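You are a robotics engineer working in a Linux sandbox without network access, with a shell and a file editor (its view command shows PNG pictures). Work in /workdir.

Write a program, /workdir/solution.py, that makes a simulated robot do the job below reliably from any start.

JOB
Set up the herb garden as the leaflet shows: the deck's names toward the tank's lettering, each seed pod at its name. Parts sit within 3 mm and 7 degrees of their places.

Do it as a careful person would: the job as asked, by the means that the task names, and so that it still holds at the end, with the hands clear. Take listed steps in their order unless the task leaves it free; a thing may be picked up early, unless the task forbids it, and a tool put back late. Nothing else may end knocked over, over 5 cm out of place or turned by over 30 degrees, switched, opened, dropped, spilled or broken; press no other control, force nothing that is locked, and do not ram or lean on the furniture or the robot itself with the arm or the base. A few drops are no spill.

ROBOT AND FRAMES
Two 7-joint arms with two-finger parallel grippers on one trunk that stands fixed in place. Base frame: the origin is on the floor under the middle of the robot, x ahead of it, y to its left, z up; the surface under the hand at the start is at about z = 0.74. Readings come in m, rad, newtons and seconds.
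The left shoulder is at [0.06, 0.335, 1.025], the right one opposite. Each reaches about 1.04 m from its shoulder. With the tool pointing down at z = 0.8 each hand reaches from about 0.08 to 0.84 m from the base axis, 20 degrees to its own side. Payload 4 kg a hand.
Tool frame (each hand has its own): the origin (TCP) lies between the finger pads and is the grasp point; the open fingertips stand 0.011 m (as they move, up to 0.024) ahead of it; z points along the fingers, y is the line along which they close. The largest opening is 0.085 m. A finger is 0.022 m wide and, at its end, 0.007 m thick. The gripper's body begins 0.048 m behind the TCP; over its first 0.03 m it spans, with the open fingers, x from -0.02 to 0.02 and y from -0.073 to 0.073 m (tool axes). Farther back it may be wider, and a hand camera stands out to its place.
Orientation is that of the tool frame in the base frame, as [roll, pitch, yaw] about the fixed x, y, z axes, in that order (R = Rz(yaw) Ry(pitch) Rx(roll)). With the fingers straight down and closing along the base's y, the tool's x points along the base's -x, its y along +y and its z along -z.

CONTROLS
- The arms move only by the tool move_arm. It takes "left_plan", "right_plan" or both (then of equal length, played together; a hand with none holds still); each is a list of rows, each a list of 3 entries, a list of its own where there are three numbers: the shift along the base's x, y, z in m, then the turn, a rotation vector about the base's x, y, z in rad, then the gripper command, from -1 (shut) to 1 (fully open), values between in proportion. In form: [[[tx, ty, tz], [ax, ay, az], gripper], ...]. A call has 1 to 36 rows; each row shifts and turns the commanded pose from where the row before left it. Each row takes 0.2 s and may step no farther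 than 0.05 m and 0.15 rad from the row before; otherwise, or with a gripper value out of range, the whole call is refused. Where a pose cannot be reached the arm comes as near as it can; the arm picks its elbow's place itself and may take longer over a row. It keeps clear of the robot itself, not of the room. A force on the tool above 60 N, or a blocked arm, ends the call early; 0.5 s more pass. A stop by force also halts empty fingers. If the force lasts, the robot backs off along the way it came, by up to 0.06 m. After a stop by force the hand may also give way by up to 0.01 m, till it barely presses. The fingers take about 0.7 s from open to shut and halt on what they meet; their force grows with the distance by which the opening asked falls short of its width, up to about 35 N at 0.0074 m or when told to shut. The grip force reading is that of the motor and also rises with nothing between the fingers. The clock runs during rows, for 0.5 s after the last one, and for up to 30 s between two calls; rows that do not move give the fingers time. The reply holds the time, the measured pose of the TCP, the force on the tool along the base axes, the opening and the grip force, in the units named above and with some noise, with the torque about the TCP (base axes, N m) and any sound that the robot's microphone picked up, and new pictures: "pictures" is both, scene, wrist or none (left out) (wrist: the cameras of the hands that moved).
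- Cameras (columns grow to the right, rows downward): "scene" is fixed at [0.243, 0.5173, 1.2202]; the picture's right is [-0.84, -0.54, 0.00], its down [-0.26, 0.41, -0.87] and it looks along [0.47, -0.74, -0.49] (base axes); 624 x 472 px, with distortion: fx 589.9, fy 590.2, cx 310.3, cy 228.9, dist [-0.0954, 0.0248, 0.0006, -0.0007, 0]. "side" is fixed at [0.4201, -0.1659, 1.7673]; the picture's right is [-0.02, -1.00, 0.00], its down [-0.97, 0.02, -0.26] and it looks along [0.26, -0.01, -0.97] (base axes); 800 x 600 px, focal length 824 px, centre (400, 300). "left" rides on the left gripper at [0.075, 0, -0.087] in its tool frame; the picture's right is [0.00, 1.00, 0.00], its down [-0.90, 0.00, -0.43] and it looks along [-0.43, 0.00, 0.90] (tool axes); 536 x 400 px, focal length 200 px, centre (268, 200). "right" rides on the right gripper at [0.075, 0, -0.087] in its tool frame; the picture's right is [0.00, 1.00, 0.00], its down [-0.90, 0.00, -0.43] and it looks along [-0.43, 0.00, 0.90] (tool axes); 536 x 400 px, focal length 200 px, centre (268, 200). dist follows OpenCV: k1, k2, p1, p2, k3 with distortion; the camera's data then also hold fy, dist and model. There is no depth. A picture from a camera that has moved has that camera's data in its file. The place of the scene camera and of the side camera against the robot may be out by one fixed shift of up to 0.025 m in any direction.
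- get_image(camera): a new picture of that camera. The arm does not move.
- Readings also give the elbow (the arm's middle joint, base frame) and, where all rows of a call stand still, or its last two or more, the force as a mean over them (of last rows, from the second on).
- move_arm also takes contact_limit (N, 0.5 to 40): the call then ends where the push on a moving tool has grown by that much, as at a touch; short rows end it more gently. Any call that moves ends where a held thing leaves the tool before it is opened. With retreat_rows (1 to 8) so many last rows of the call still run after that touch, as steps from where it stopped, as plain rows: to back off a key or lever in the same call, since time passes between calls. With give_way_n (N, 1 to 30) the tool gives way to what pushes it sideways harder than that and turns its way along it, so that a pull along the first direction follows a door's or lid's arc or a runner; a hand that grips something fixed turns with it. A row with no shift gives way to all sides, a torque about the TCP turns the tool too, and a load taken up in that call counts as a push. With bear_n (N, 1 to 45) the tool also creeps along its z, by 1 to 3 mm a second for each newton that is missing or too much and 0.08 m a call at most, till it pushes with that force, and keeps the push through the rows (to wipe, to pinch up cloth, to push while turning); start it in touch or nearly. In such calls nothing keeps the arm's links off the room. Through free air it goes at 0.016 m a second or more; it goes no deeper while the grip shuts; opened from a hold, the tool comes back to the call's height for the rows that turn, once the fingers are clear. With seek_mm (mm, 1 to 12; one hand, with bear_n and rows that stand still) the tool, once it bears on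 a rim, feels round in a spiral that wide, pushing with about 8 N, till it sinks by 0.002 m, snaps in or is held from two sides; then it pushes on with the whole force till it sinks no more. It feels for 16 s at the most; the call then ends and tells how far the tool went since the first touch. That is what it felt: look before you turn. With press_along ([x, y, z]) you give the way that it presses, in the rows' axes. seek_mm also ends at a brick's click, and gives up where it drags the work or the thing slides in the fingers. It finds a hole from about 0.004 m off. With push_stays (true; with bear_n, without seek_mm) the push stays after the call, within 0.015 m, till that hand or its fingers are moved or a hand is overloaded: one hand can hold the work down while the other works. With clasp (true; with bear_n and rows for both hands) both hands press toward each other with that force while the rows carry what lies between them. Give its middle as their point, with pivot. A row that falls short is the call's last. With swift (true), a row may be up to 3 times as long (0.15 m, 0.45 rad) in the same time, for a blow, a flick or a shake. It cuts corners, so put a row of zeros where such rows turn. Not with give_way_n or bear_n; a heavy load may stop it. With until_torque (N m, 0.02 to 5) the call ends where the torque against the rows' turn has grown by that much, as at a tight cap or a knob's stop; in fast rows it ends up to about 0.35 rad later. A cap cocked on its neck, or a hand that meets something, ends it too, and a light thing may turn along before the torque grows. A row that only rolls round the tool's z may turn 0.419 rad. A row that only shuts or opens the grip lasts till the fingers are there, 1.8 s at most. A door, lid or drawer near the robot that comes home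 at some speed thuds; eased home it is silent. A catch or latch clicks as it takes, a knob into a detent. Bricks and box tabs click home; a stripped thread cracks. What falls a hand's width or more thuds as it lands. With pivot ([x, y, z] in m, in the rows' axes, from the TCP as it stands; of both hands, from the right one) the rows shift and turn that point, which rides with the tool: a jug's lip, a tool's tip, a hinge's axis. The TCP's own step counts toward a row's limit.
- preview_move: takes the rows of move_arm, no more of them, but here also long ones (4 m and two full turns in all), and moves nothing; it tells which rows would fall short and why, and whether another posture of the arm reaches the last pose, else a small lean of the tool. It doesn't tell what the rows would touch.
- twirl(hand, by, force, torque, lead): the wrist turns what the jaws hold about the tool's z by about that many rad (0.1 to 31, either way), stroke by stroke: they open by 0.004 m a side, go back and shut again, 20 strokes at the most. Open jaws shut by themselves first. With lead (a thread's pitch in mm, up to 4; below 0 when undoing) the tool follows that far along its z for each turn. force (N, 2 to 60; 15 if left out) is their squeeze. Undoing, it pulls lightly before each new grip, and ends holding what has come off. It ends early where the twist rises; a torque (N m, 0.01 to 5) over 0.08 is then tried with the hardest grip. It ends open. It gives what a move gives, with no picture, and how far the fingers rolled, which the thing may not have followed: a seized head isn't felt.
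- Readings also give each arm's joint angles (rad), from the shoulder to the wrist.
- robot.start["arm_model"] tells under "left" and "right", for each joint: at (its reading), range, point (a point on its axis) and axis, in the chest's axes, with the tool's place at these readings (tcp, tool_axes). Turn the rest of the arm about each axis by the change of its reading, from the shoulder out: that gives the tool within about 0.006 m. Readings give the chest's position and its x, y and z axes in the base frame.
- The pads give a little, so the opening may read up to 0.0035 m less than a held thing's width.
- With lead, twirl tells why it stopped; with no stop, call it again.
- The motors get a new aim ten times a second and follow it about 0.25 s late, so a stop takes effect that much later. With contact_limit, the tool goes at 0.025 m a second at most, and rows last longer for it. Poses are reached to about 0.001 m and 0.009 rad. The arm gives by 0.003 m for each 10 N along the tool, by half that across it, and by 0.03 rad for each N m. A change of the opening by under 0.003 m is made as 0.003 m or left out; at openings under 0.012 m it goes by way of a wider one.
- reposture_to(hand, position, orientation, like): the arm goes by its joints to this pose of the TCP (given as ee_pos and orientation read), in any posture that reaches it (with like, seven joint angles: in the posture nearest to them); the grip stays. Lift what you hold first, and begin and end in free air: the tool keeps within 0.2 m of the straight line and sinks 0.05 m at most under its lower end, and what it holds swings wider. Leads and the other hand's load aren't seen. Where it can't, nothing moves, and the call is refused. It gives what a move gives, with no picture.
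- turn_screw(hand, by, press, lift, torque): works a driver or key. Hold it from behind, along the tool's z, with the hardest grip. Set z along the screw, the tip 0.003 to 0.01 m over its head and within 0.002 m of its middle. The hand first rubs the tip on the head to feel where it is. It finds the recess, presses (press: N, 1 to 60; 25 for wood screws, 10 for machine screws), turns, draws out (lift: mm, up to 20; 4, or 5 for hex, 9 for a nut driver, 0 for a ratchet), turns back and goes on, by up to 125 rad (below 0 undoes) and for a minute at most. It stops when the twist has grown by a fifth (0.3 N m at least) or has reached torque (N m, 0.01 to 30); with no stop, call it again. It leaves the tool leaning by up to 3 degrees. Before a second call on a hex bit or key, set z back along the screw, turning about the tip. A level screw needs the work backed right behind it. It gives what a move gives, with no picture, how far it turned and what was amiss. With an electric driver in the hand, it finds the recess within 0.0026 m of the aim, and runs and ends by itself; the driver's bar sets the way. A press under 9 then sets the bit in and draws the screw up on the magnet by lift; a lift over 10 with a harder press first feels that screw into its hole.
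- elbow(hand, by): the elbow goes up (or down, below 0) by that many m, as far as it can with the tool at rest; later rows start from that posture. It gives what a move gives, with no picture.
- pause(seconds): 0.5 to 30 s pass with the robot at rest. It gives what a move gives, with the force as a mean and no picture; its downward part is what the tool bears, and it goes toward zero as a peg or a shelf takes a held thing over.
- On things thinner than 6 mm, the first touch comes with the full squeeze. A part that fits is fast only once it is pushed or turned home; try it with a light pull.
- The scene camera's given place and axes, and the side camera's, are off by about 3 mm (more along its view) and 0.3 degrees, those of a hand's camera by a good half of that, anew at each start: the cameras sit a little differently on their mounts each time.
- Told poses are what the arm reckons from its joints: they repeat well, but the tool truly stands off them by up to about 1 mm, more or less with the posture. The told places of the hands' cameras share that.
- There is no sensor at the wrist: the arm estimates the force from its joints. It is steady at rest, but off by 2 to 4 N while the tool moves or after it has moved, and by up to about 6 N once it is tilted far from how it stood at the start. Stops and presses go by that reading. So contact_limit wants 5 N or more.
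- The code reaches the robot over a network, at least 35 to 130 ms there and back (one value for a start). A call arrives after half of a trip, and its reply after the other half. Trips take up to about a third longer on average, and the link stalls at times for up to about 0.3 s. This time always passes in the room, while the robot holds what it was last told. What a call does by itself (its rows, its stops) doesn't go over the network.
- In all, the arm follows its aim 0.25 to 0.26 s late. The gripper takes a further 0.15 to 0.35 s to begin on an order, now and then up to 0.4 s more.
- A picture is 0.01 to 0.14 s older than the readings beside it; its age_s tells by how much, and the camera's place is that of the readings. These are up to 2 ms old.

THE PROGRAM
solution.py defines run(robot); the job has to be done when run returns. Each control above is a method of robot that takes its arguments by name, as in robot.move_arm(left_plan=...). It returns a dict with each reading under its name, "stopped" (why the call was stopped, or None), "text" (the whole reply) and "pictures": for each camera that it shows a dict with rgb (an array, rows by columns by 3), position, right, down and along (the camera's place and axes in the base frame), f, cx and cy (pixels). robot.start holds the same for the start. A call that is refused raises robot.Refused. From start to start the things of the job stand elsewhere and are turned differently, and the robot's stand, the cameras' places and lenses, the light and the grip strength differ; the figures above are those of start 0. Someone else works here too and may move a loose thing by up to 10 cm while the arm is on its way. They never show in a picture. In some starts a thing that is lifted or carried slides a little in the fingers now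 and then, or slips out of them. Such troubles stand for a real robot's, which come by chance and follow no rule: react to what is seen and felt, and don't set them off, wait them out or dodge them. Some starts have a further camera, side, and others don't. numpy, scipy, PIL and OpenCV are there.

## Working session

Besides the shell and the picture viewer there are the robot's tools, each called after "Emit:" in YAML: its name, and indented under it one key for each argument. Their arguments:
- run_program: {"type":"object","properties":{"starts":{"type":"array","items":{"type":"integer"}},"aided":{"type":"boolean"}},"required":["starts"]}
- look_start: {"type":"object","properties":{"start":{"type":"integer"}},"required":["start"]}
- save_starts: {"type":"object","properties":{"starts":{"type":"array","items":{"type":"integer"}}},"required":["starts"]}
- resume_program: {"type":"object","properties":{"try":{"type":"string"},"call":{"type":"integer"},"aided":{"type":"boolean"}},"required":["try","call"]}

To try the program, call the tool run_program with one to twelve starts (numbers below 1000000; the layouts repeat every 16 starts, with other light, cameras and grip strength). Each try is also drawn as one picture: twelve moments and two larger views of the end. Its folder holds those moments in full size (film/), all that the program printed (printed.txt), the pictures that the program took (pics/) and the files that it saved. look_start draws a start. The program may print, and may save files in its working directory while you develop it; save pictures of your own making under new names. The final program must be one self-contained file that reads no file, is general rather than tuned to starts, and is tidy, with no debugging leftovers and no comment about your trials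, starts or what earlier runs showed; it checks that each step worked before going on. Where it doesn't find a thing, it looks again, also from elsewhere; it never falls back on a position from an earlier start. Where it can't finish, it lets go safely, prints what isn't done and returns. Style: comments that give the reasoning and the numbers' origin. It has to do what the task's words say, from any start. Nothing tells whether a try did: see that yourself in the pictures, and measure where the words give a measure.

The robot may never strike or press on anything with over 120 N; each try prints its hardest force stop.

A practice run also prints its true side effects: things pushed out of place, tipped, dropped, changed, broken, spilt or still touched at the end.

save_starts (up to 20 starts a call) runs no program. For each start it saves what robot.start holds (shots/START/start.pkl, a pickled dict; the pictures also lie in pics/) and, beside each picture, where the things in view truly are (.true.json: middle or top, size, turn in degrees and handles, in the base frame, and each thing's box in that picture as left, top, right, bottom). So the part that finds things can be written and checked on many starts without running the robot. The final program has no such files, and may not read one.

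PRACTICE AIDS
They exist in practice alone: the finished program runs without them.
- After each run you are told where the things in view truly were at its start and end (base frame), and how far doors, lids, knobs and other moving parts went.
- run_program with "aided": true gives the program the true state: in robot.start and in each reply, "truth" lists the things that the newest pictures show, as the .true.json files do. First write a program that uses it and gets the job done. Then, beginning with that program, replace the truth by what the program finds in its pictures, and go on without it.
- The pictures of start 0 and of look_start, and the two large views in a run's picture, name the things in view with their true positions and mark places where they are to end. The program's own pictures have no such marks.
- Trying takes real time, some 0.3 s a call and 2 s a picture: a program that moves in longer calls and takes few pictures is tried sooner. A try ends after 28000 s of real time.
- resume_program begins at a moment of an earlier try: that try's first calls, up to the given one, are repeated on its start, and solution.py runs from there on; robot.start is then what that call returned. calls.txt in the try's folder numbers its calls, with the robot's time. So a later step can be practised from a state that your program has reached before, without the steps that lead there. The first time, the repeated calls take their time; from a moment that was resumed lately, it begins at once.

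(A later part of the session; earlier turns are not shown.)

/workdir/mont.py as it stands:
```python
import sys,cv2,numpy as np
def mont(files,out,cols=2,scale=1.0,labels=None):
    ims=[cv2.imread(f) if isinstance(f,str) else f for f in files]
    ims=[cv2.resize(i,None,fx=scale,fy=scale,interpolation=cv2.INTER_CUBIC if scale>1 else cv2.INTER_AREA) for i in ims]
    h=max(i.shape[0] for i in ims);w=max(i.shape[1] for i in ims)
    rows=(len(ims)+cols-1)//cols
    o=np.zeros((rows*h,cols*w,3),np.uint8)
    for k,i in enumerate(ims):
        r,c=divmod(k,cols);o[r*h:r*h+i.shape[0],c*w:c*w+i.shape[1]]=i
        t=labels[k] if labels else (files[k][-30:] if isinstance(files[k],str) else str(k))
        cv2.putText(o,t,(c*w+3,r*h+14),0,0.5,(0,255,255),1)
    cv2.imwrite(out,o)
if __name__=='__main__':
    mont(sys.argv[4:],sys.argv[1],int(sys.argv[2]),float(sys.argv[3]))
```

Emit:
run_program:
  starts: [0,1]
  aided: true

```text
start 0: the program ran to its end; ended at 79 s after 46 calls; force stops 0; side effects: none; picture: runs/003_start0/film.png
truly, at the start (base frame, m): garden tank middle [0.684, -0.155, 0.77], turned -85.0 degrees; water pump middle [0.481, 0.062, 0.763], turned -77.0 degrees; planting deck middle [0.499, -0.147, 0.754], turned -89.0 degrees; grow basket middle [0.68, 0.055, 0.759], turned -83.0 degrees; basil pod middle [0.495, -0.423, 0.764], turned -103.0 degrees; grow dome middle [0.612, -0.353, 0.758], turned -82.0 degrees; grow basket middle [0.681, 0.135, 0.759], turned -99.0 degrees; dill pod middle [0.557, -0.324, 0.764], turned -77.0 degrees; grow dome middle [0.631, -0.43, 0.758], turned -94.0 degrees; grow basket middle [0.75, 0.058, 0.759], turned -72.0 degrees; chive pod middle [0.471, -0.355, 0.764], turned -91.0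 degrees; grow dome middle [0.699, -0.35, 0.758], turned -92.0 degrees; grow basket middle [0.76, 0.138, 0.759], turned -110.0 degrees; thyme pod middle [0.549, -0.423, 0.764], turned -100.0 degrees; grow dome middle [0.815, -0.422, 0.758], turned -57.0 degrees; lamp post middle [0.594, 0.099, 0.747], turned 9.0 degrees
truly, at the end (base frame, m): garden tank middle [0.684, -0.155, 0.77], turned -85.0 degrees; water pump middle [0.462, 0.124, 0.763], turned -76.0 degrees; planting deck middle [0.499, -0.146, 0.754], turned -89.0 degrees; grow basket middle [0.68, 0.056, 0.759], turned -84.0 degrees; basil pod middle [0.495, -0.423, 0.764], turned -103.0 degrees; grow dome middle [0.612, -0.353, 0.758], turned -82.0 degrees; grow basket middle [0.681, 0.135, 0.759], turned -99.0 degrees; dill pod middle [0.557, -0.324, 0.764], turned -77.0 degrees; grow dome middle [0.631, -0.43, 0.758], turned -94.0 degrees; grow basket middle [0.75, 0.058, 0.759], turned -72.0 degrees; chive pod middle [0.471, -0.355, 0.764], turned -91.0 degrees; grow dome middle [0.699, -0.35, 0.758], turned -92.0 degrees; grow basket middle [0.76, 0.138, 0.759], turned -110.0 degrees; thyme pod middle [0.549, -0.423, 0.764], turned -100.0 degrees; grow dome middle [0.815, -0.422, 0.758], turned -57.0 degrees; lamp post middle [0.594, 0.099, 0.747], turned 9.0 degrees
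, 2.327]
left t 46.3 at [0.4177 0.2983 1.1119] err [-0.1   -0.888 -0.508] [-0.0936  0.2119 -0.1691] F [-0.3, 1.7, -0.9] gap 0.0 j [0.326, 0.106, 0.276, 1.536, -0.03, 1.506, 2.531]
left t 48.8 at [0.4809 0.0616 0.8997] err [-0.1 -0.4 -0.3] [-0.2005 -0.0467  0.212 ] F [1.7, 1.1, -1.8] gap 0.0 j [0.618, 0.583, 0.086, 1.548, -0.058, 1.012, 2.396]
left t 50.7 at [0.4803 0.0627 0.7809] err [-0.7  0.7  0.4] [ 0.2263 -0.0656 -0.1316] F [0.0, 0.3, 1.1] gap 0.0 j [0.613, 0.766, 0.075, 1.66, -0.073, 0.719, 2.414]
left grip 0.06 -> 0.06 0.1 [0.6, 0.7, 1.3] None
left t 53.4 at [0.4808 0.0627 0.9009] err [-0.2  0.7  0.9] [ 0.1146 -0.0913 -0.1317] F [-0.5, 0.4, -1.6] gap 0.06 j [0.632, 0.581, 0.106, 1.548, -0.066, 1.016, 2.409]
left t 55.2 at [ 0.4992 -0.1474  0.8923] err [ 0.2 -0.4 -0.7] [-0.034  -0.0006  0.1226] F [0.6, 1.0, 1.6] gap 0.0351 j [0.846, 0.946, 0.061, 0.845, -0.049, 1.351, 2.321]
left t 57.1 at [ 0.4996 -0.1476  0.7739] err [ 0.6 -0.6  0.9] [-0.2037 -0.1183  0.0651] F [1.0, -0.1, 0.9] gap 0.0351 j [0.846, 1.066, 0.058, 0.983, -0.058, 1.091, 2.328]
left grip 0 -> 0.012 34.9 [0.5, 0.2, 3.4] None
left t 60.4 at [ 0.4987 -0.1462  0.891 ] err [-0.3  0.8 -2. ] [0.0891 0.1163 0.1225] F [-0.3, 0.7, -1.5] gap 0.012 j [0.838, 0.948, 0.037, 0.848, -0.03, 1.349, 2.313]
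left t 64.6 at [0.3838 0.2954 1.0941] err [ 0.55 -0.44 -0.24] [0.0287 0.0182 0.0601] F [-0.5, -0.1, -1.3] gap 0.012 j [0.33, 0.028, 0.237, 1.677, -0.007, 1.436, 2.484]
left t 66.2 at [0.3842 0.2953 1.0948] err [ 0.95 -0.54  0.46] [-0.0348 -0.1603  0.0594] F [-0.5, 2.7, -0.1] gap 0.012 j [0.546, 0.314, 0.23, 1.459, 0.26, 1.78, 2.265]
left t 68.0 at [0.3826 0.2961 1.0931] err [-0.65  0.26 -1.24] [-0.3034  0.2779 -0.0566] F [1.5, 3.8, 0.4] gap 0.012 j [0.792, 0.693, 0.497, 1.351, 0.421, 2.046, 2.354]
left t 70.6 at [0.4832 0.1963 1.0456] err [-0.05  0.46  1.26] [0.1124 0.2071 0.1172] F [-0.7, 1.1, -1.8] gap 0.012 j [0.59, 0.342, 0.408, 1.464, -0.134, 1.367, 2.4]
left t 73.3 at [ 0.4997 -0.1478  0.8921] err [ 0.7 -0.8 -0.9] [-0.3171 -0.178   0.1794] F [-0.4, -0.2, -2.1] gap 0.012 j [0.899, 0.944, 0.204, 0.857, -0.169, 1.347, 2.379]
left t 75.1 at [ 0.4995 -0.1464  0.7752] err [0.5 0.6 1.7] [ 0.0888  0.1732 -0.3932] F [-0.8, 0.2, 3.4] gap 0.012 j [0.901, 1.07, 0.194, 0.977, -0.19, 1.112, 2.41]
left grip 0.035 -> 0.0351 0.0 [-0.9, 0.4, 1.2] None
left t 79.2 at [ 0.4984 -0.1464  0.8916] err [-0.6  0.6 -1.4] [0.2026 0.1757 0.1223] F [0.3, 0.9, -0.9] gap 0.0351 j [0.89, 0.949, 0.178, 0.845, -0.148, 1.361, 2.37]

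start 1: the program ran to its end; ended at 53 s after 33 calls; force stops 0; side effects: none; picture: runs/003_start1/film.png
truly, at the start (base frame, m): garden tank middle [0.71, -0.172, 0.77], turned -77.0 degrees; water pump middle [0.474, 0.069, 0.763], turned -70.0 degrees; planting deck middle [0.497, -0.164, 0.754], turned -86.0 degrees; grow basket middle [0.654, 0.032, 0.759], turned -73.0 degrees; basil pod middle [0.563, -0.444, 0.764], turned -111.0 degrees; grow dome middle [0.597, -0.363, 0.758], turned -93.0 degrees; grow basket middle [0.672, 0.116, 0.759], turned -77.0 degrees; dill pod middle [0.653, -0.372, 0.764], turned -65.0 degrees; grow dome middle [0.64, -0.435, 0.758], turned -70.0 degrees; grow basket middle [0.811, 0.065, 0.759], turned -118.0 degrees; chive pod middle [0.47, -0.335, 0.764], turned -97.0 degrees; grow dome middle [0.778, -0.364, 0.758], turned -105.0 degrees; grow basket middle [0.718, 0.052, 0.759], turned -112.0 degrees; thyme pod middle [0.542, -0.37, 0.764], turned -87.0 degrees; grow dome middle [0.71, -0.371, 0.758], turned -82.0 degrees; lamp post middle [0.582, 0.087, 0.747], turned 12.0 degrees
truly, at the end (base frame, m): garden tank middle [0.71, -0.172, 0.77], turned -77.0 degrees; water pump middle [0.474, 0.069, 0.763], turned -70.0 degrees; planting deck middle [0.497, -0.164, 0.754], turned -86.0 degrees; grow basket middle [0.654, 0.032, 0.759], turned -73.0 degrees; basil pod middle [0.563, -0.444, 0.764], turned -111.0 degrees; grow dome middle [0.596, -0.364, 0.758], turned -93.0 degrees; grow basket middle [0.672, 0.116, 0.759], turned -77.0 degrees; dill pod middle [0.653, -0.372, 0.764], turned -65.0 degrees; grow dome middle [0.64, -0.435, 0.758], turned -70.0 degrees; grow basket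 middle [0.811, 0.065, 0.759], turned -118.0 degrees; chive pod middle [0.47, -0.335, 0.764], turned -97.0 degrees; grow dome middle [0.778, -0.364, 0.758], turned -105.0 degrees; grow basket middle [0.718, 0.052, 0.759], turned -112.0 degrees; thyme pod middle [0.542, -0.37, 0.764], turned -87.0 degrees; grow dome middle [0.71, -0.371, 0.758], turned -82.0 degrees; lamp post middle [0.582, 0.087, 0.747], turned 12.0 degrees
4, 1.2] gap 0.0228 j [-0.705, 0.986, -1.155, 1.946, 1.103, 1.028, 2.161]
right grip 0.05 -> 0.0502 0.0 [-0.2, 0.3, 1.3] None
right t 24.7 at [ 0.47   -0.3359  0.9159] err [ 0.  -0.9  0.9] [ 0.206  -0.229   0.0917] F [0.5, -0.1, -0.7] gap 0.0502 j [-0.806, 0.82, -1.367, 1.805, 0.852, 1.258, 2.342]
right t 26.5 at [ 0.5973 -0.3622  0.8991] err [ 0.3  0.8 -0.9] [ 0.3495  0.3799 -0.4121] F [-0.4, 0.8, 0.4] gap 0.0647 j [-0.571, 0.922, -1.058, 1.358, 0.792, 1.316, 1.845]
right t 28.2 at [ 0.5964 -0.3631  0.7803] err [-0.6 -0.1  0.3] [ 0.0647 -0.0644  0.2753] F [-0.8, -0.8, 0.6] gap 0.0647 j [-0.546, 1.068, -0.949, 1.484, 0.937, 1.084, 1.751]
right grip 0 -> 0.0413 22.2 [-0.8, -0.8, 0.5] None
right t 31.8 at [ 0.5975 -0.3635  0.9003] err [ 0.5 -0.5  0.3] [-0.2265  0.0648 -0.1259] F [0.8, -1.4, 0.5] gap 0.0413 j [-0.571, 0.918, -1.063, 1.361, 0.803, 1.319, 1.841]
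right t 35.4 at [ 0.3989 -0.7281  1.1677] err [ 90.12   91.132 -46.8  ] [-0.137  -0.052  -0.0013] F [-0.4, 0.4, 0.7] gap 0.0413 j [-1.225, 0.785, -1.374, 0.677, 0.901, 2.053, 3.065]
right t 36.2 at [ 0.3915 -0.7345  1.1695] err [ 82.72   84.732 -45.   ] [ 23.2951 -14.414    0.1221] F [-0.8, -0.3, 1.3] gap 0.0413 j [-1.243, 0.778, -1.4, 0.709, 0.948, 2.047, 3.065]
right t 38.4 at [ 0.3092 -0.8197  1.2151] err [ 0.42  -0.468  0.6  ] [-0.2984 -0.159   0.1145] F [-1.3, -1.2, -0.3] gap 0.0413 j [-1.107, 0.529, -0.904, 1.391, 1.494, 1.794, 2.854]
right t 40.8 at [ 0.4093 -0.7183  1.1646] err [0.52  0.932 0.1  ] [ 0.2355 -0.0059  0.2851] F [0.0, 0.8, 0.1] gap 0.0413 j [-1.203, 0.782, -1.354, 0.688, 0.878, 2.042, 3.044]
right t 44.7 at [ 0.5964 -0.3643  0.8998] err [-0.6 -1.3 -0.2] [ 0.0169  0.1455 -0.2975] F [-1.6, -0.5, 1.2] gap 0.0413 j [-0.588, 0.942, -1.112, 1.363, 0.84, 1.342, 1.817]
right t 46.5 at [ 0.5967 -0.363   0.7807] err [-0.3  0.   0.2] [ 0.1461 -0.3073  0.2184] F [0.2, 0.6, 1.9] gap 0.0413 j [-0.572, 1.1, -1.016, 1.487, 0.997, 1.121, 1.714]
right grip 0.065 -> 0.0653 0.1 [0.0, -0.1, 1.1] None
right t 49.9 at [ 0.5967 -0.3633  0.9011] err [-0.3 -0.3  1.1] [-0.0646  0.0644  0.218 ] F [0.4, 0.7, 0.5] gap 0.0653 j [-0.59, 0.948, -1.126, 1.361, 0.85, 1.351, 1.819]
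right t 51.6 at [ 0.6203 -0.58    0.8494] err [ 0.3  0.  -0.6] [ 0.288   0.4341 -0.3883] F [0.7, 0.3, 1.8] gap 0.0653 j [-0.777, 1.072, -0.911, 1.07, 0.791, 1.333, 1.546]
right t 52.6 at [ 0.6197 -0.6214  0.8302] err [-0.3 -1.4  0.2] [-0.115  -0.2056 -0.2173] F [-0.4, 0.1, 0.4] gap 0.0653 j [-0.817, 1.127, -0.92, 1.018, 0.836, 1.326, 1.613]
```

```bash
cd /workdir; grep grip runs/003_start*/printed.txt; ls runs/003_start0/pics/*.png runs/003_start1/pics/*.png | xargs -n1 basename | tr '\n' ' '; python3 - <<'E'
import cv2,glob
from mont import mont
f=sorted(glob.glob('runs/003_start0/pics/*scene.png'))[1:]
g=sorted(glob.glob('runs/003_start1/pics/*scene.png'))[1:]
f=f[:3]+f[6:]+g
mont([cv2.imread(x) for x in f],'v/a.png',3,1,[x[-15:] for x in f])
f=sorted(glob.glob('runs/003_start0/pics/*left.png'))[1:]+sorted(glob.glob('runs/003_start1/pics/*right.png'))[1:]
f=f[:3]+f[4:5]+f[8:11]+f[12:15]+f[16:19]+f[20:]
mont([cv2.rotate(cv2.imread(x),cv2.ROTATE_180) for x in f],'v/b.png',4,0.9,[x[-25:] for x in f])
E
```

```text
runs/003_start0/printed.txt:left grip 0 -> 0.0363 35.3 [0.7, 1.4, 0.7] None
runs/003_start0/printed.txt:left grip 0.06 -> 0.06 0.2 [0.9, 1.2, -0.5] None
runs/003_start0/printed.txt:left grip 0 -> 0.0 19.1 [0.5, 0.4, -0.8] None
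runs/003_start0/printed.txt:left grip 0.06 -> 0.06 0.1 [0.6, 0.7, 1.3] None
runs/003_start0/printed.txt:left grip 0 -> 0.012 34.9 [0.5, 0.2, 3.4] None
runs/003_start0/printed.txt:left grip 0.035 -> 0.0351 0.0 [-0.9, 0.4, 1.2] None
runs/003_start1/printed.txt:right grip 0 -> 0.0228 22.9 [0.6, -0.7, 0.8] None
runs/003_start1/printed.txt:right grip 0.05 -> 0.0502 0.0 [-0.2, 0.3, 1.3] None
runs/003_start1/printed.txt:right grip 0 -> 0.0413 22.2 [-0.8, -0.8, 0.5] None
runs/003_start1/printed.txt:right grip 0.065 -> 0.0653 0.1 [0.0, -0.1, 1.1] None
000_left.png 000_right.png 000_scene.png 000_side.png 004_left.png 005_left.png 006_left.png 009_scene.png 011_scene.png 013_scene.png 015_left.png 022_left.png 023_left.png 024_left.png 027_scene.png 029_scene.png 031_scene.png 033_left.png 040_left.png 041_left.png 042_left.png 045_scene.png 047_scene.png 049_scene.png 051_left.png 000_left.png 000_right.png 000_scene.png 000_side.png 003_right.png 005_right.png 006_right.png 009_scene.png 011_scene.png 013_scene.png 015_right.png 022_right.png 023_right.png 024_right.png 027_scene.png 029_scene.png 031_scene.png 033_right.png 039_right.png 040_right.png 
```

View /workdir/v/a.png

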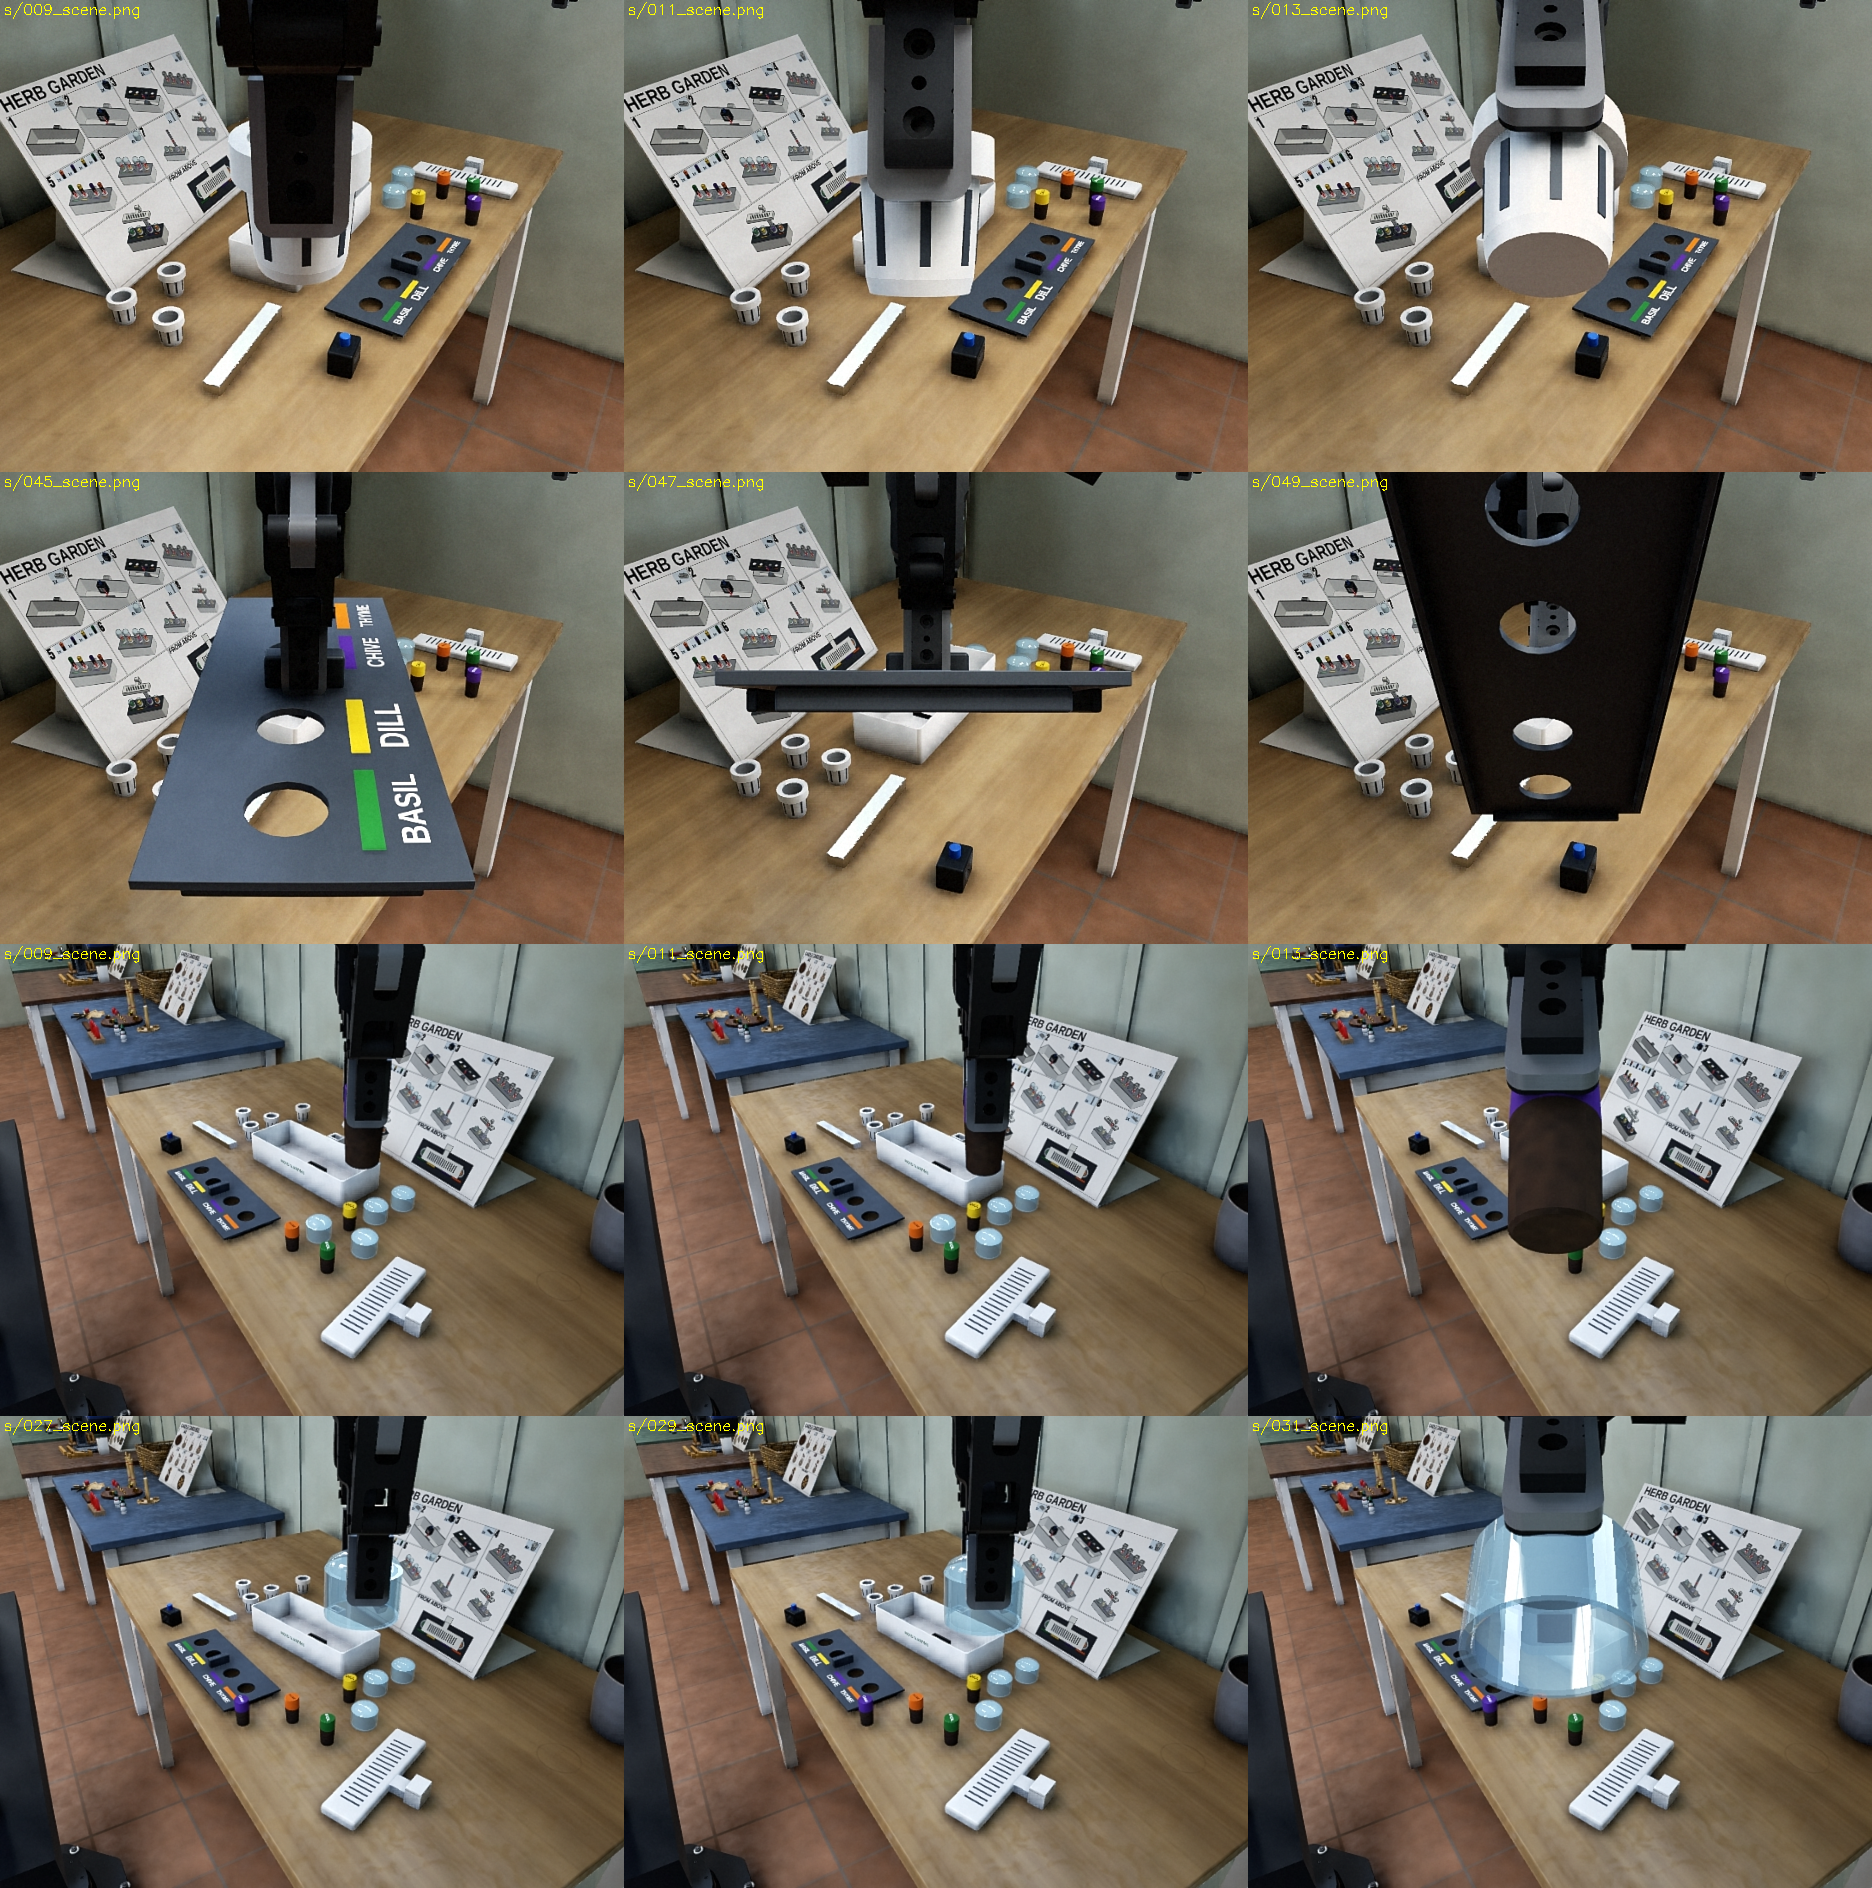

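View /workdir/v/b.png

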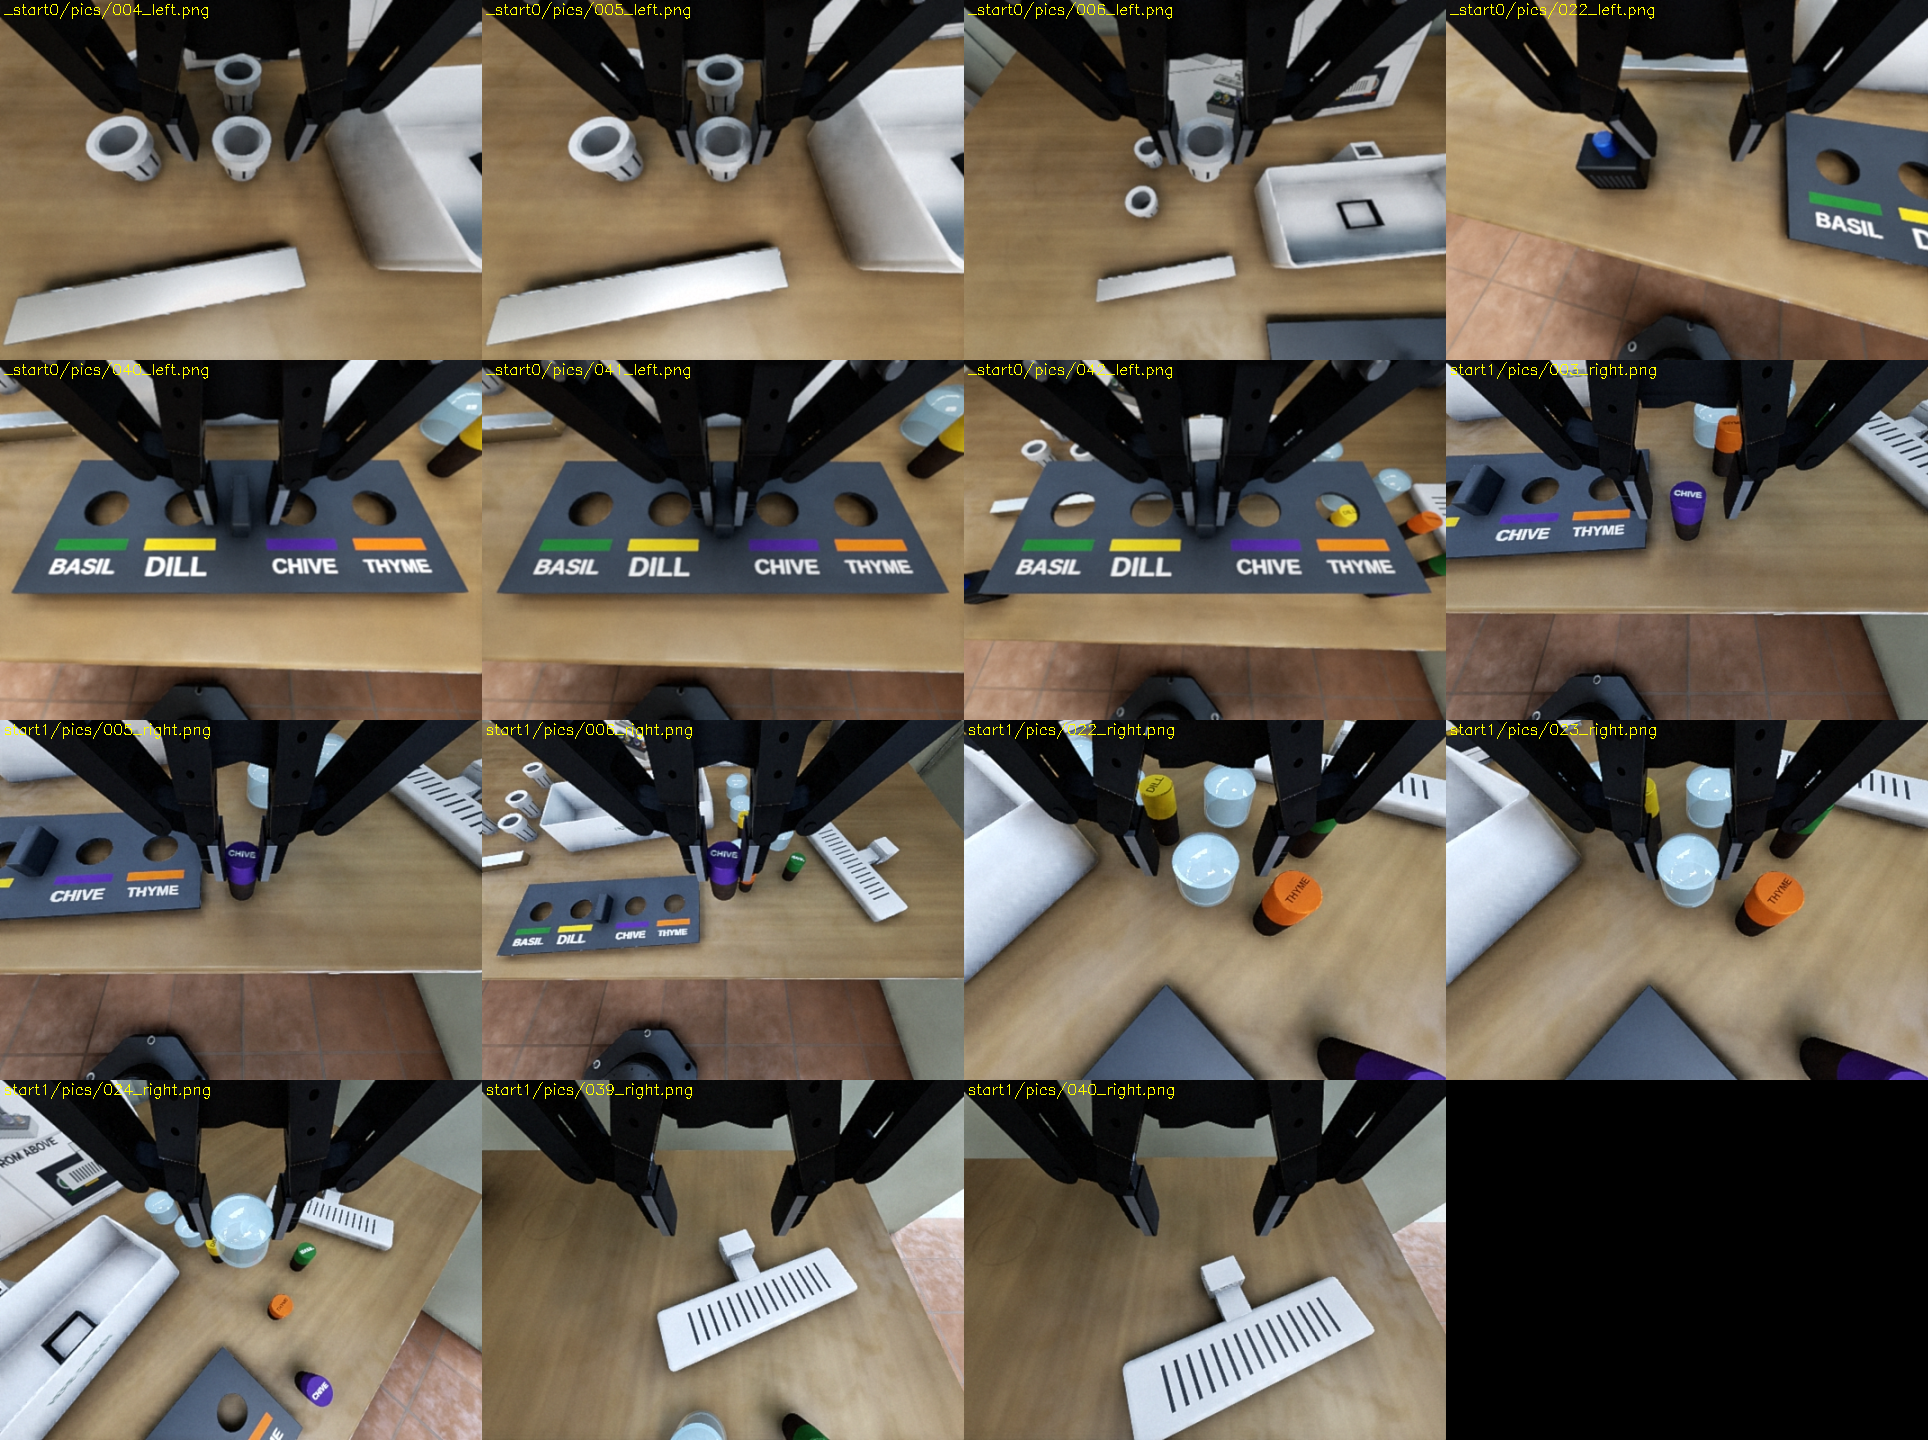

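```bash
cd /workdir; cat > dev/base2.py <<'E'
import numpy as np, cv2, os, sys, time, json
from scipy.spatial.transform import Rotation as Rot
np.set_printoptions(precision=4, suppress=True, linewidth=160)
def Rz(a): return Rot.from_rotvec([0,0,a]).as_matrix()
def Ry(a): return Rot.from_rotvec([0,a,0]).as_matrix()
def Rx(a): return Rot.from_rotvec([a,0,0]).as_matrix()
D=np.radians
def H(psi,lean=0):
    # psi: azimuth of camera side (deg), lean: fingers point toward the camera side
    return Rz(D(psi))@Ry(-D(lean))@np.diag([1.,-1,-1])
def tipz(gap): return 0.011+np.sqrt(0.057**2-(gap/2-0.005)**2)-0.043
class Bot:
    def __init__(s,robot):
        s.r=robot; s.last=robot.start; s.v=True
        s.g={h:min(1,robot.start[h+'_finger_gap']/0.0425-1) for h in('left','right')}
    def pose(s,h):
        return np.array(s.last[h+'_ee_pos']),Rot.from_euler('xyz',s.last[h+'_orientation']).as_matrix()
    def rows(s,h,way,step=0.04,astep=0.14):
        p,R=s.pose(h); rows=[]
        for q,Q,g in way:
            q=np.array(q,float); Q=R if Q is None else Q
            w=Rot.from_matrix(Q@R.T).as_rotvec()
            n=int(max(1,np.ceil(np.linalg.norm(q-p)/step),np.ceil(np.linalg.norm(w)/astep)))
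            if g is not None: s.g[h]=g
            rows+=[[((q-p)/n).tolist(),(w/n).tolist(),s.g[h]]]*n
            p,R=q,Q
        return rows
    def go(s,h,p,R=None,g=None,pic='none',step=0.04,via=(),still=0,**k):
        rows=s.rows(h,list(via)+[(p,R,g)],step)+[[[0,0,0],[0,0,0],s.g[h]]]*still
        while rows:
            c,rows=rows[:36],rows[36:]
            s.last=s.r.move_arm(**{h+'_plan':c},pictures=pic if not rows else 'none',**k)
            if s.last['stopped']: print('STOP',s.last['stopped']);break
        q,Q=s.pose(h)
        snd=[l for l in s.last['text'].split('\n') if 'sound' in l or 'short' in l]
        if s.v or snd or np.linalg.norm(q-p)>0.003: print(' ',h[0],'t',s.last['time_s'],'at',q,'err',((q-p)*1000).round(1),'' if R is None else np.degrees(Rot.from_matrix(Q@R.T).as_rotvec()).round(1),'F',s.last[h+'_wrist_force'],'gap',s.last[h+'_finger_gap'],'j',s.last[h+'_joint angles'],snd)
        return s.last
    def settle(s,h,p,R,n=3,pic='none',tol=0.0004):
        for i in range(n):
            q,Q=s.pose(h)
            if np.linalg.norm(q-p)<tol: break
            s.go(h,p,R)
        if pic!='none': s.last['truth']=s.r.get_image(camera=h).get('truth')
    def grip(s,h,gap,pic='none'):
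        s.g[h]=float(np.clip(gap/0.0425-1,-1,1))
        s.last=s.r.move_arm(**{h+'_plan':[[[0,0,0],[0,0,0],s.g[h]]]},pictures=pic)
        print(' ',h[0],'grip',gap,'->',s.last[h+'_finger_gap'],s.last[h+'_gripper_force'],s.last[h+'_wrist_force'],s.last['stopped'],[l for l in s.last['text'].split('\n') if 'sound' in l])
        return s.last
E
cat > dev/e3.py <<'E'
def run(robot):
    b=Bot(robot); h='right'
    b.go('left',[0.45,0.40,1.05],H(180))
    b.go(h,[0.55,-0.15,1.0],H(0,15),via=[([0.5,-0.15,1.03],H(90),None)],pic='wrist')
    print([t['name'] for t in b.last['truth']])
    z=[[0,0,0],[0,0,0],1]
    for i in range(3):
        r=robot.move_arm(right_plan=[z],pictures='none'); print('zero',r['right_ee_pos'],r['right_orientation'],r['time_s'])
    for d in [0.0003]*8+[-0.0003]*8+[0.001]*4+[-0.001]*4:
        r=robot.move_arm(right_plan=[[[d,0,0],[0,0,0],1]],pictures='none'); print('dx',d,r['right_ee_pos'],r['right_orientation'])
    b.last=r
    for i in range(5): b.go(h,[0.55,-0.15,1.0],H(0,15))
    for i in range(5): b.go(h,[0.70,-0.15,0.9],H(0,15))
    for i in range(4): b.go(h,[0.70,-0.15,0.88-0.01*i],H(0,15),step=0.002)
    b.go(h,[0.70,-0.15,0.9],H(0,15))
    b.go(h,[0.54,-0.55,0.86],H(-90,15),pic='wrist')
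    print(b.last['truth'])
E
cat dev/base2.py dev/e3.py > solution.py
```

```text
(no output)
```

Emit:
run_program:
  starts: [0]
  aided: true

```text
start 0: the program ran to its end; ended at 53 s after 45 calls; force stops 0; side effects: none; picture: runs/004_start0/film.png
truly, at the start (base frame, m): garden tank middle [0.684, -0.155, 0.77], turned -85.0 degrees; water pump middle [0.481, 0.062, 0.763], turned -77.0 degrees; planting deck middle [0.499, -0.147, 0.754], turned -89.0 degrees; grow basket middle [0.68, 0.055, 0.759], turned -83.0 degrees; basil pod middle [0.495, -0.423, 0.764], turned -103.0 degrees; grow dome middle [0.612, -0.353, 0.758], turned -82.0 degrees; grow basket middle [0.681, 0.135, 0.759], turned -99.0 degrees; dill pod middle [0.557, -0.324, 0.764], turned -77.0 degrees; grow dome middle [0.631, -0.43, 0.758], turned -94.0 degrees; grow basket middle [0.75, 0.058, 0.759], turned -72.0 degrees; chive pod middle [0.471, -0.355, 0.764], turned -91.0 degrees; grow dome middle [0.699, -0.35, 0.758], turned -92.0 degrees; grow basket middle [0.76, 0.138, 0.759], turned -110.0 degrees; thyme pod middle [0.549, -0.423, 0.764], turned -100.0 degrees; grow dome middle [0.815, -0.422, 0.758], turned -57.0 degrees; lamp post middle [0.594, 0.099, 0.747], turned 9.0 degrees
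truly, at the end (base frame, m): garden tank middle [0.684, -0.155, 0.77], turned -85.0 degrees; water pump middle [0.481, 0.062, 0.763], turned -77.0 degrees; planting deck middle [0.499, -0.147, 0.754], turned -89.0 degrees; grow basket middle [0.68, 0.055, 0.759], turned -83.0 degrees; basil pod middle [0.495, -0.423, 0.764], turned -103.0 degrees; grow dome middle [0.612, -0.353, 0.758], turned -82.0 degrees; grow basket middle [0.681, 0.135, 0.759], turned -99.0 degrees; dill pod middle [0.557, -0.324, 0.764], turned -77.0 degrees; grow dome middle [0.631, -0.43, 0.758], turned -94.0 degrees; grow basket middle [0.75, 0.058, 0.759], turned -72.0 degrees; chive pod middle [0.471, -0.355, 0.764], turned -91.0 degrees; grow dome middle [0.699, -0.35, 0.758], turned -92.0 degrees; grow basket middle [0.76, 0.138, 0.759], turned -110.0 degrees; thyme pod middle [0.549, -0.423, 0.764], turned -100.0 degrees; grow dome middle [0.815, -0.422, 0.758], turned -57.0 degrees; lamp post middle [0.594, 0.099, 0.747], turned 9.0 degrees
gap 0.0852 j [0.302, 0.785, -0.009, 1.189, 0.099, 0.915, -0.351] []
  r t 53.4 at [ 0.5394 -0.5496  0.8608] err [-0.6  0.4  0.8] [ 0.3  0.1 -0.2] F [0.1, 2.2, 2.2] gap 0.0852 j [0.028, 0.691, 0.513, 1.613, -0.106, 0.813, -1.138] []
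[{'name': 'garden tank', 'centre': [0.684, -0.155, 0.77], 'size': [0.27, 0.136, 0.06], 'yaw': -85.0, 'tilt': 0, 'foot_top_z': [0.74, 0.8]}, {'name': 'water pump', 'centre': [0.481, 0.062, 0.763], 'size': [0.04, 0.03, 0.046], 'yaw': -77.0, 'tilt': 0, 'foot_top_z': [0.74, 0.786]}, {'name': 'planting deck', 'centre': [0.499, -0.147, 0.754], 'size': [0.27, 0.11, 0.029], 'yaw': -89.0, 'tilt': 0, 'foot_top_z': [0.74, 0.769]}, {'name': 'grow basket', 'centre': [0.68, 0.055, 0.759], 'size': [0.036, 0.036, 0.038], 'yaw': -83.0, 'tilt': 0, 'foot_top_z': [0.74, 0.778]}, {'name': 'basil pod', 'centre': [0.495, -0.423, 0.764], 'size': [0.023, 0.023, 0.048], 'yaw': -103.0, 'tilt': 0, 'foot_top_z': [0.74, 0.788]}, {'name': 'grow dome', 'centre': [0.612, -0.353, 0.758], 'size': [0.044, 0.044, 0.037], 'yaw': -82.0, 'tilt': 0, 'foot_top_z': [0.74, 0.777]}, {'name': 'grow basket', 'centre': [0.681, 0.135, 0.759], 'size': [0.036, 0.036, 0.038], 'yaw': -99.0, 'tilt': 0, 'foot_top_z': [0.74, 0.778]}, {'name': 'dill pod', 'centre': [0.557, -0.324, 0.764], 'size': [0.023, 0.023, 0.048], 'yaw': -77.0, 'tilt': 0, 'foot_top_z': [0.74, 0.788]}, {'name': 'grow dome', 'centre': [0.631, -0.43, 0.758], 'size': [0.044, 0.044, 0.037], 'yaw': -94.0, 'tilt': 0, 'foot_top_z': [0.74, 0.777]}, {'name': 'grow basket', 'centre': [0.75, 0.058, 0.759], 'size': [0.036, 0.036, 0.038], 'yaw': -72.0, 'tilt': 0, 'foot_top_z': [0.74, 0.778]}, {'name': 'chive pod', 'centre': [0.471, -0.355, 0.764], 'size': [0.023, 0.023, 0.048], 'yaw': -91.0, 'tilt': 0, 'foot_top_z': [0.74, 0.788]}, {'name': 'grow dome', 'centre': [0.699, -0.35, 0.758], 'size': [0.044, 0.044, 0.037], 'yaw': -92.0, 'tilt': 0, 'foot_top_z': [0.74, 0.777]}, {'name': 'grow basket', 'centre': [0.76, 0.138, 0.759], 'size': [0.036, 0.036, 0.038], 'yaw': -110.0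, 'tilt': 0, 'foot_top_z': [0.74, 0.778]}, {'name': 'thyme pod', 'centre': [0.549, -0.423, 0.764], 'size': [0.023, 0.023, 0.048], 'yaw': -100.0, 'tilt': 0, 'foot_top_z': [0.74, 0.788]}, {'name': 'grow dome', 'centre': [0.815, -0.422, 0.758], 'size': [0.044, 0.044, 0.037], 'yaw': -57.0, 'tilt': 0, 'foot_top_z': [0.74, 0.777]}, {'name': 'lamp post', 'centre': [0.594, 0.099, 0.747], 'size': [0.022, 0.014, 0.16], 'yaw': 9.0, 'tilt': 90, 'foot_top_z': [0.74, 0.754]}]
```

```bash
cd /workdir; cut -c1-150 runs/004_start0/printed.txt | head -60
```

```text
  l t 2.1 at [0.4496 0.4011 1.0498] err [-0.4  1.1 -0.2] [-0.2 -0.   0. ] F [-0.6, 0.5, -0.2] gap 0.0852 j [-0.827, 0.33, -0.878, 1.576, 0.255, 1.356,
  r t 7.5 at [ 0.5514 -0.1501  0.9997] err [ 1.4 -0.1 -0.3] [-0.2 -0.  -0.2] F [0.8, 2.2, 1.2] gap 0.0852 j [0.405, 0.384, -0.009, 1.566, 0.136, 0.956
['garden tank', 'water pump', 'planting deck', 'grow basket', 'basil pod', 'grow dome', 'grow basket', 'dill pod', 'grow dome', 'grow basket', 'chive 
zero [0.5513, -0.1498, 0.9997] [3.138, -0.262, 0.004] 8.4
zero [0.5513, -0.1498, 0.9997] [3.138, -0.262, 0.004] 9.2
zero [0.5513, -0.1498, 0.9997] [3.138, -0.262, 0.004] 10.1
dx 0.0003 [0.5513, -0.1498, 0.9997] [3.138, -0.262, 0.004]
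dx 0.0003 [0.5513, -0.1498, 0.9997] [3.138, -0.262, 0.004]
dx 0.0003 [0.5513, -0.1498, 0.9997] [3.138, -0.262, 0.004]
dx 0.0003 [0.5518, -0.1496, 0.9996] [3.138, -0.262, 0.004]
dx 0.0003 [0.5517, -0.1498, 0.9999] [3.138, -0.262, 0.004]
dx 0.0003 [0.5517, -0.1498, 0.9998] [3.138, -0.262, 0.004]
dx 0.0003 [0.5533, -0.15, 0.9999] [3.138, -0.262, 0.002]
dx 0.0003 [0.5532, -0.1499, 0.9999] [3.138, -0.262, 0.004]
dx -0.0003 [0.5532, -0.1499, 0.9999] [3.138, -0.262, 0.004]
dx -0.0003 [0.5532, -0.1499, 0.9999] [3.138, -0.262, 0.004]
dx -0.0003 [0.5518, -0.1495, 0.9999] [3.138, -0.262, 0.004]
dx -0.0003 [0.5519, -0.1496, 0.9999] [3.138, -0.262, 0.004]
dx -0.0003 [0.5519, -0.1496, 0.9999] [3.138, -0.262, 0.004]
dx -0.0003 [0.5519, -0.1496, 0.9999] [3.138, -0.262, 0.004]
dx -0.0003 [0.5509, -0.15, 1.0001] [3.138, -0.262, 0.004]
dx -0.0003 [0.5508, -0.1501, 1.0002] [3.138, -0.262, 0.004]
dx 0.001 [0.5517, -0.1494, 0.9998] [3.138, -0.262, 0.004]
dx 0.001 [0.5526, -0.1491, 0.9998] [3.138, -0.262, 0.004]
dx 0.001 [0.5542, -0.1497, 0.9999] [3.138, -0.262, 0.002]
dx 0.001 [0.5541, -0.1496, 0.9998] [3.138, -0.262, 0.004]
dx -0.001 [0.5541, -0.1496, 0.9998] [3.138, -0.262, 0.004]
dx -0.001 [0.5526, -0.1495, 0.9997] [3.138, -0.262, 0.004]
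dx -0.001 [0.5519, -0.1499, 0.9999] [3.138, -0.262, 0.004]
dx -0.001 [0.5504, -0.1494, 1.0003] [3.138, -0.262, 0.004]
  r t 31.2 at [ 0.5507 -0.15    0.9994] err [ 0.7  0.  -0.6] [ 0.1  0.2 -0.3] F [-0.7, 1.7, 0.9] gap 0.0852 j [0.401, 0.382, -0.01, 1.567, 0.129, 0.95
  r t 32.1 at [ 0.55   -0.1508  1.    ] err [ 0.  -0.8  0. ] [ 0.1  0.2 -0.3] F [-1.3, 1.2, 1.8] gap 0.0852 j [0.4, 0.38, -0.01, 1.571, 0.129, 0.956, 
  r t 32.9 at [ 0.5493 -0.1498  1.    ] err [-0.7  0.2  0. ] [-0.1 -0.6  0.3] F [0.3, 1.8, 1.5] gap 0.0852 j [0.407, 0.374, -0.01, 1.583, 0.14, 0.941,
  r t 33.8 at [ 0.5505 -0.1493  1.    ] err [0.5 0.7 0. ] [0.1 0.2 0.2] F [-0.2, 0.2, 1.8] gap 0.0852 j [0.4, 0.382, -0.014, 1.567, 0.129, 0.958, -0.4
  r t 34.6 at [ 0.5501 -0.1506  1.0002] err [ 0.1 -0.6  0.2] [ 0.1  0.1 -0.3] F [-0.3, 0.7, 2.4] gap 0.0852 j [0.401, 0.38, -0.01, 1.569, 0.129, 0.956
  r t 37.0 at [ 0.7009 -0.1496  0.9016] err [0.9 0.4 1.6] [-0.2 -0.2  0.2] F [-3.3, 0.4, 0.9] gap 0.0852 j [0.309, 0.787, -0.003, 1.18, 0.106, 0.923, 
  r t 38.6 at [ 0.6989 -0.1498  0.899 ] err [-1.1  0.2 -1. ] [ 0.1 -0.  -0.1] F [-2.0, 2.4, 1.7] gap 0.0852 j [0.307, 0.789, -0.005, 1.187, 0.103, 0.9
  r t 39.4 at [ 0.6996 -0.1508  0.8992] err [-0.4 -0.8 -0.8] [ 0.1 -0.  -0.1] F [-0.6, 2.8, 0.5] gap 0.0852 j [0.304, 0.789, -0.005, 1.185, 0.103, 0.9
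  r t 40.3 at [ 0.7001 -0.1493  0.8999] err [ 0.1  0.7 -0.1] [ 0.1 -0.  -0.1] F [-1.2, 2.3, 0.7] gap 0.0852 j [0.305, 0.789, -0.005, 1.18, 0.103, 0.92
  r t 41.1 at [ 0.7005 -0.1502  0.9002] err [ 0.5 -0.2  0.2] [ 0.1 -0.  -0.1] F [-2.4, 2.3, 0.4] gap 0.0852 j [0.305, 0.789, -0.005, 1.18, 0.101, 0.92
  r t 44.0 at [ 0.7    -0.1499  0.8802] err [0.  0.1 0.2] [-0.4  0.1  0.3] F [0.9, 0.4, 1.5] gap 0.0852 j [0.311, 0.812, 0.0, 1.203, 0.11, 0.885, -0.3
  r t 45.8 at [ 0.7003 -0.1505  0.8706] err [ 0.3 -0.5  0.6] [ 0.1 -0.  -0.1] F [-0.3, 1.7, 0.9] gap 0.0852 j [0.305, 0.82, -0.002, 1.22, 0.105, 0.855
  r t 47.6 at [ 0.6996 -0.1499  0.8591] err [-0.4  0.1 -0.9] [-0.   0.1 -0.1] F [-1.4, 1.7, 0.9] gap 0.0852 j [0.309, 0.834, 0.0, 1.232, 0.106, 0.831,
  r t 49.3 at [ 0.6999 -0.1498  0.85  ] err [-0.1  0.2  0. ] [-0.   0.1 -0.1] F [-0.6, 1.0, 0.9] gap 0.0852 j [0.311, 0.845, 0.002, 1.239, 0.106, 0.81
  r t 50.4 at [ 0.7003 -0.1501  0.9   ] err [ 0.3 -0.1  0. ] [ 0.3 -0.2  0.5] F [-2.3, -0.4, -0.4] gap 0.0852 j [0.302, 0.785, -0.009, 1.189, 0.099, 0
  r t 53.4 at [ 0.5394 -0.5496  0.8608] err [-0.6  0.4  0.8] [ 0.3  0.1 -0.2] F [0.1, 2.2, 2.2] gap 0.0852 j [0.028, 0.691, 0.513, 1.613, -0.106, 0.81
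[{'name': 'garden tank', 'centre': [0.684, -0.155, 0.77], 'size': [0.27, 0.136, 0.06], 'yaw': -85.0, 'tilt': 0, 'foot_top_z': [0.74, 0.8]}, {'name': '
```

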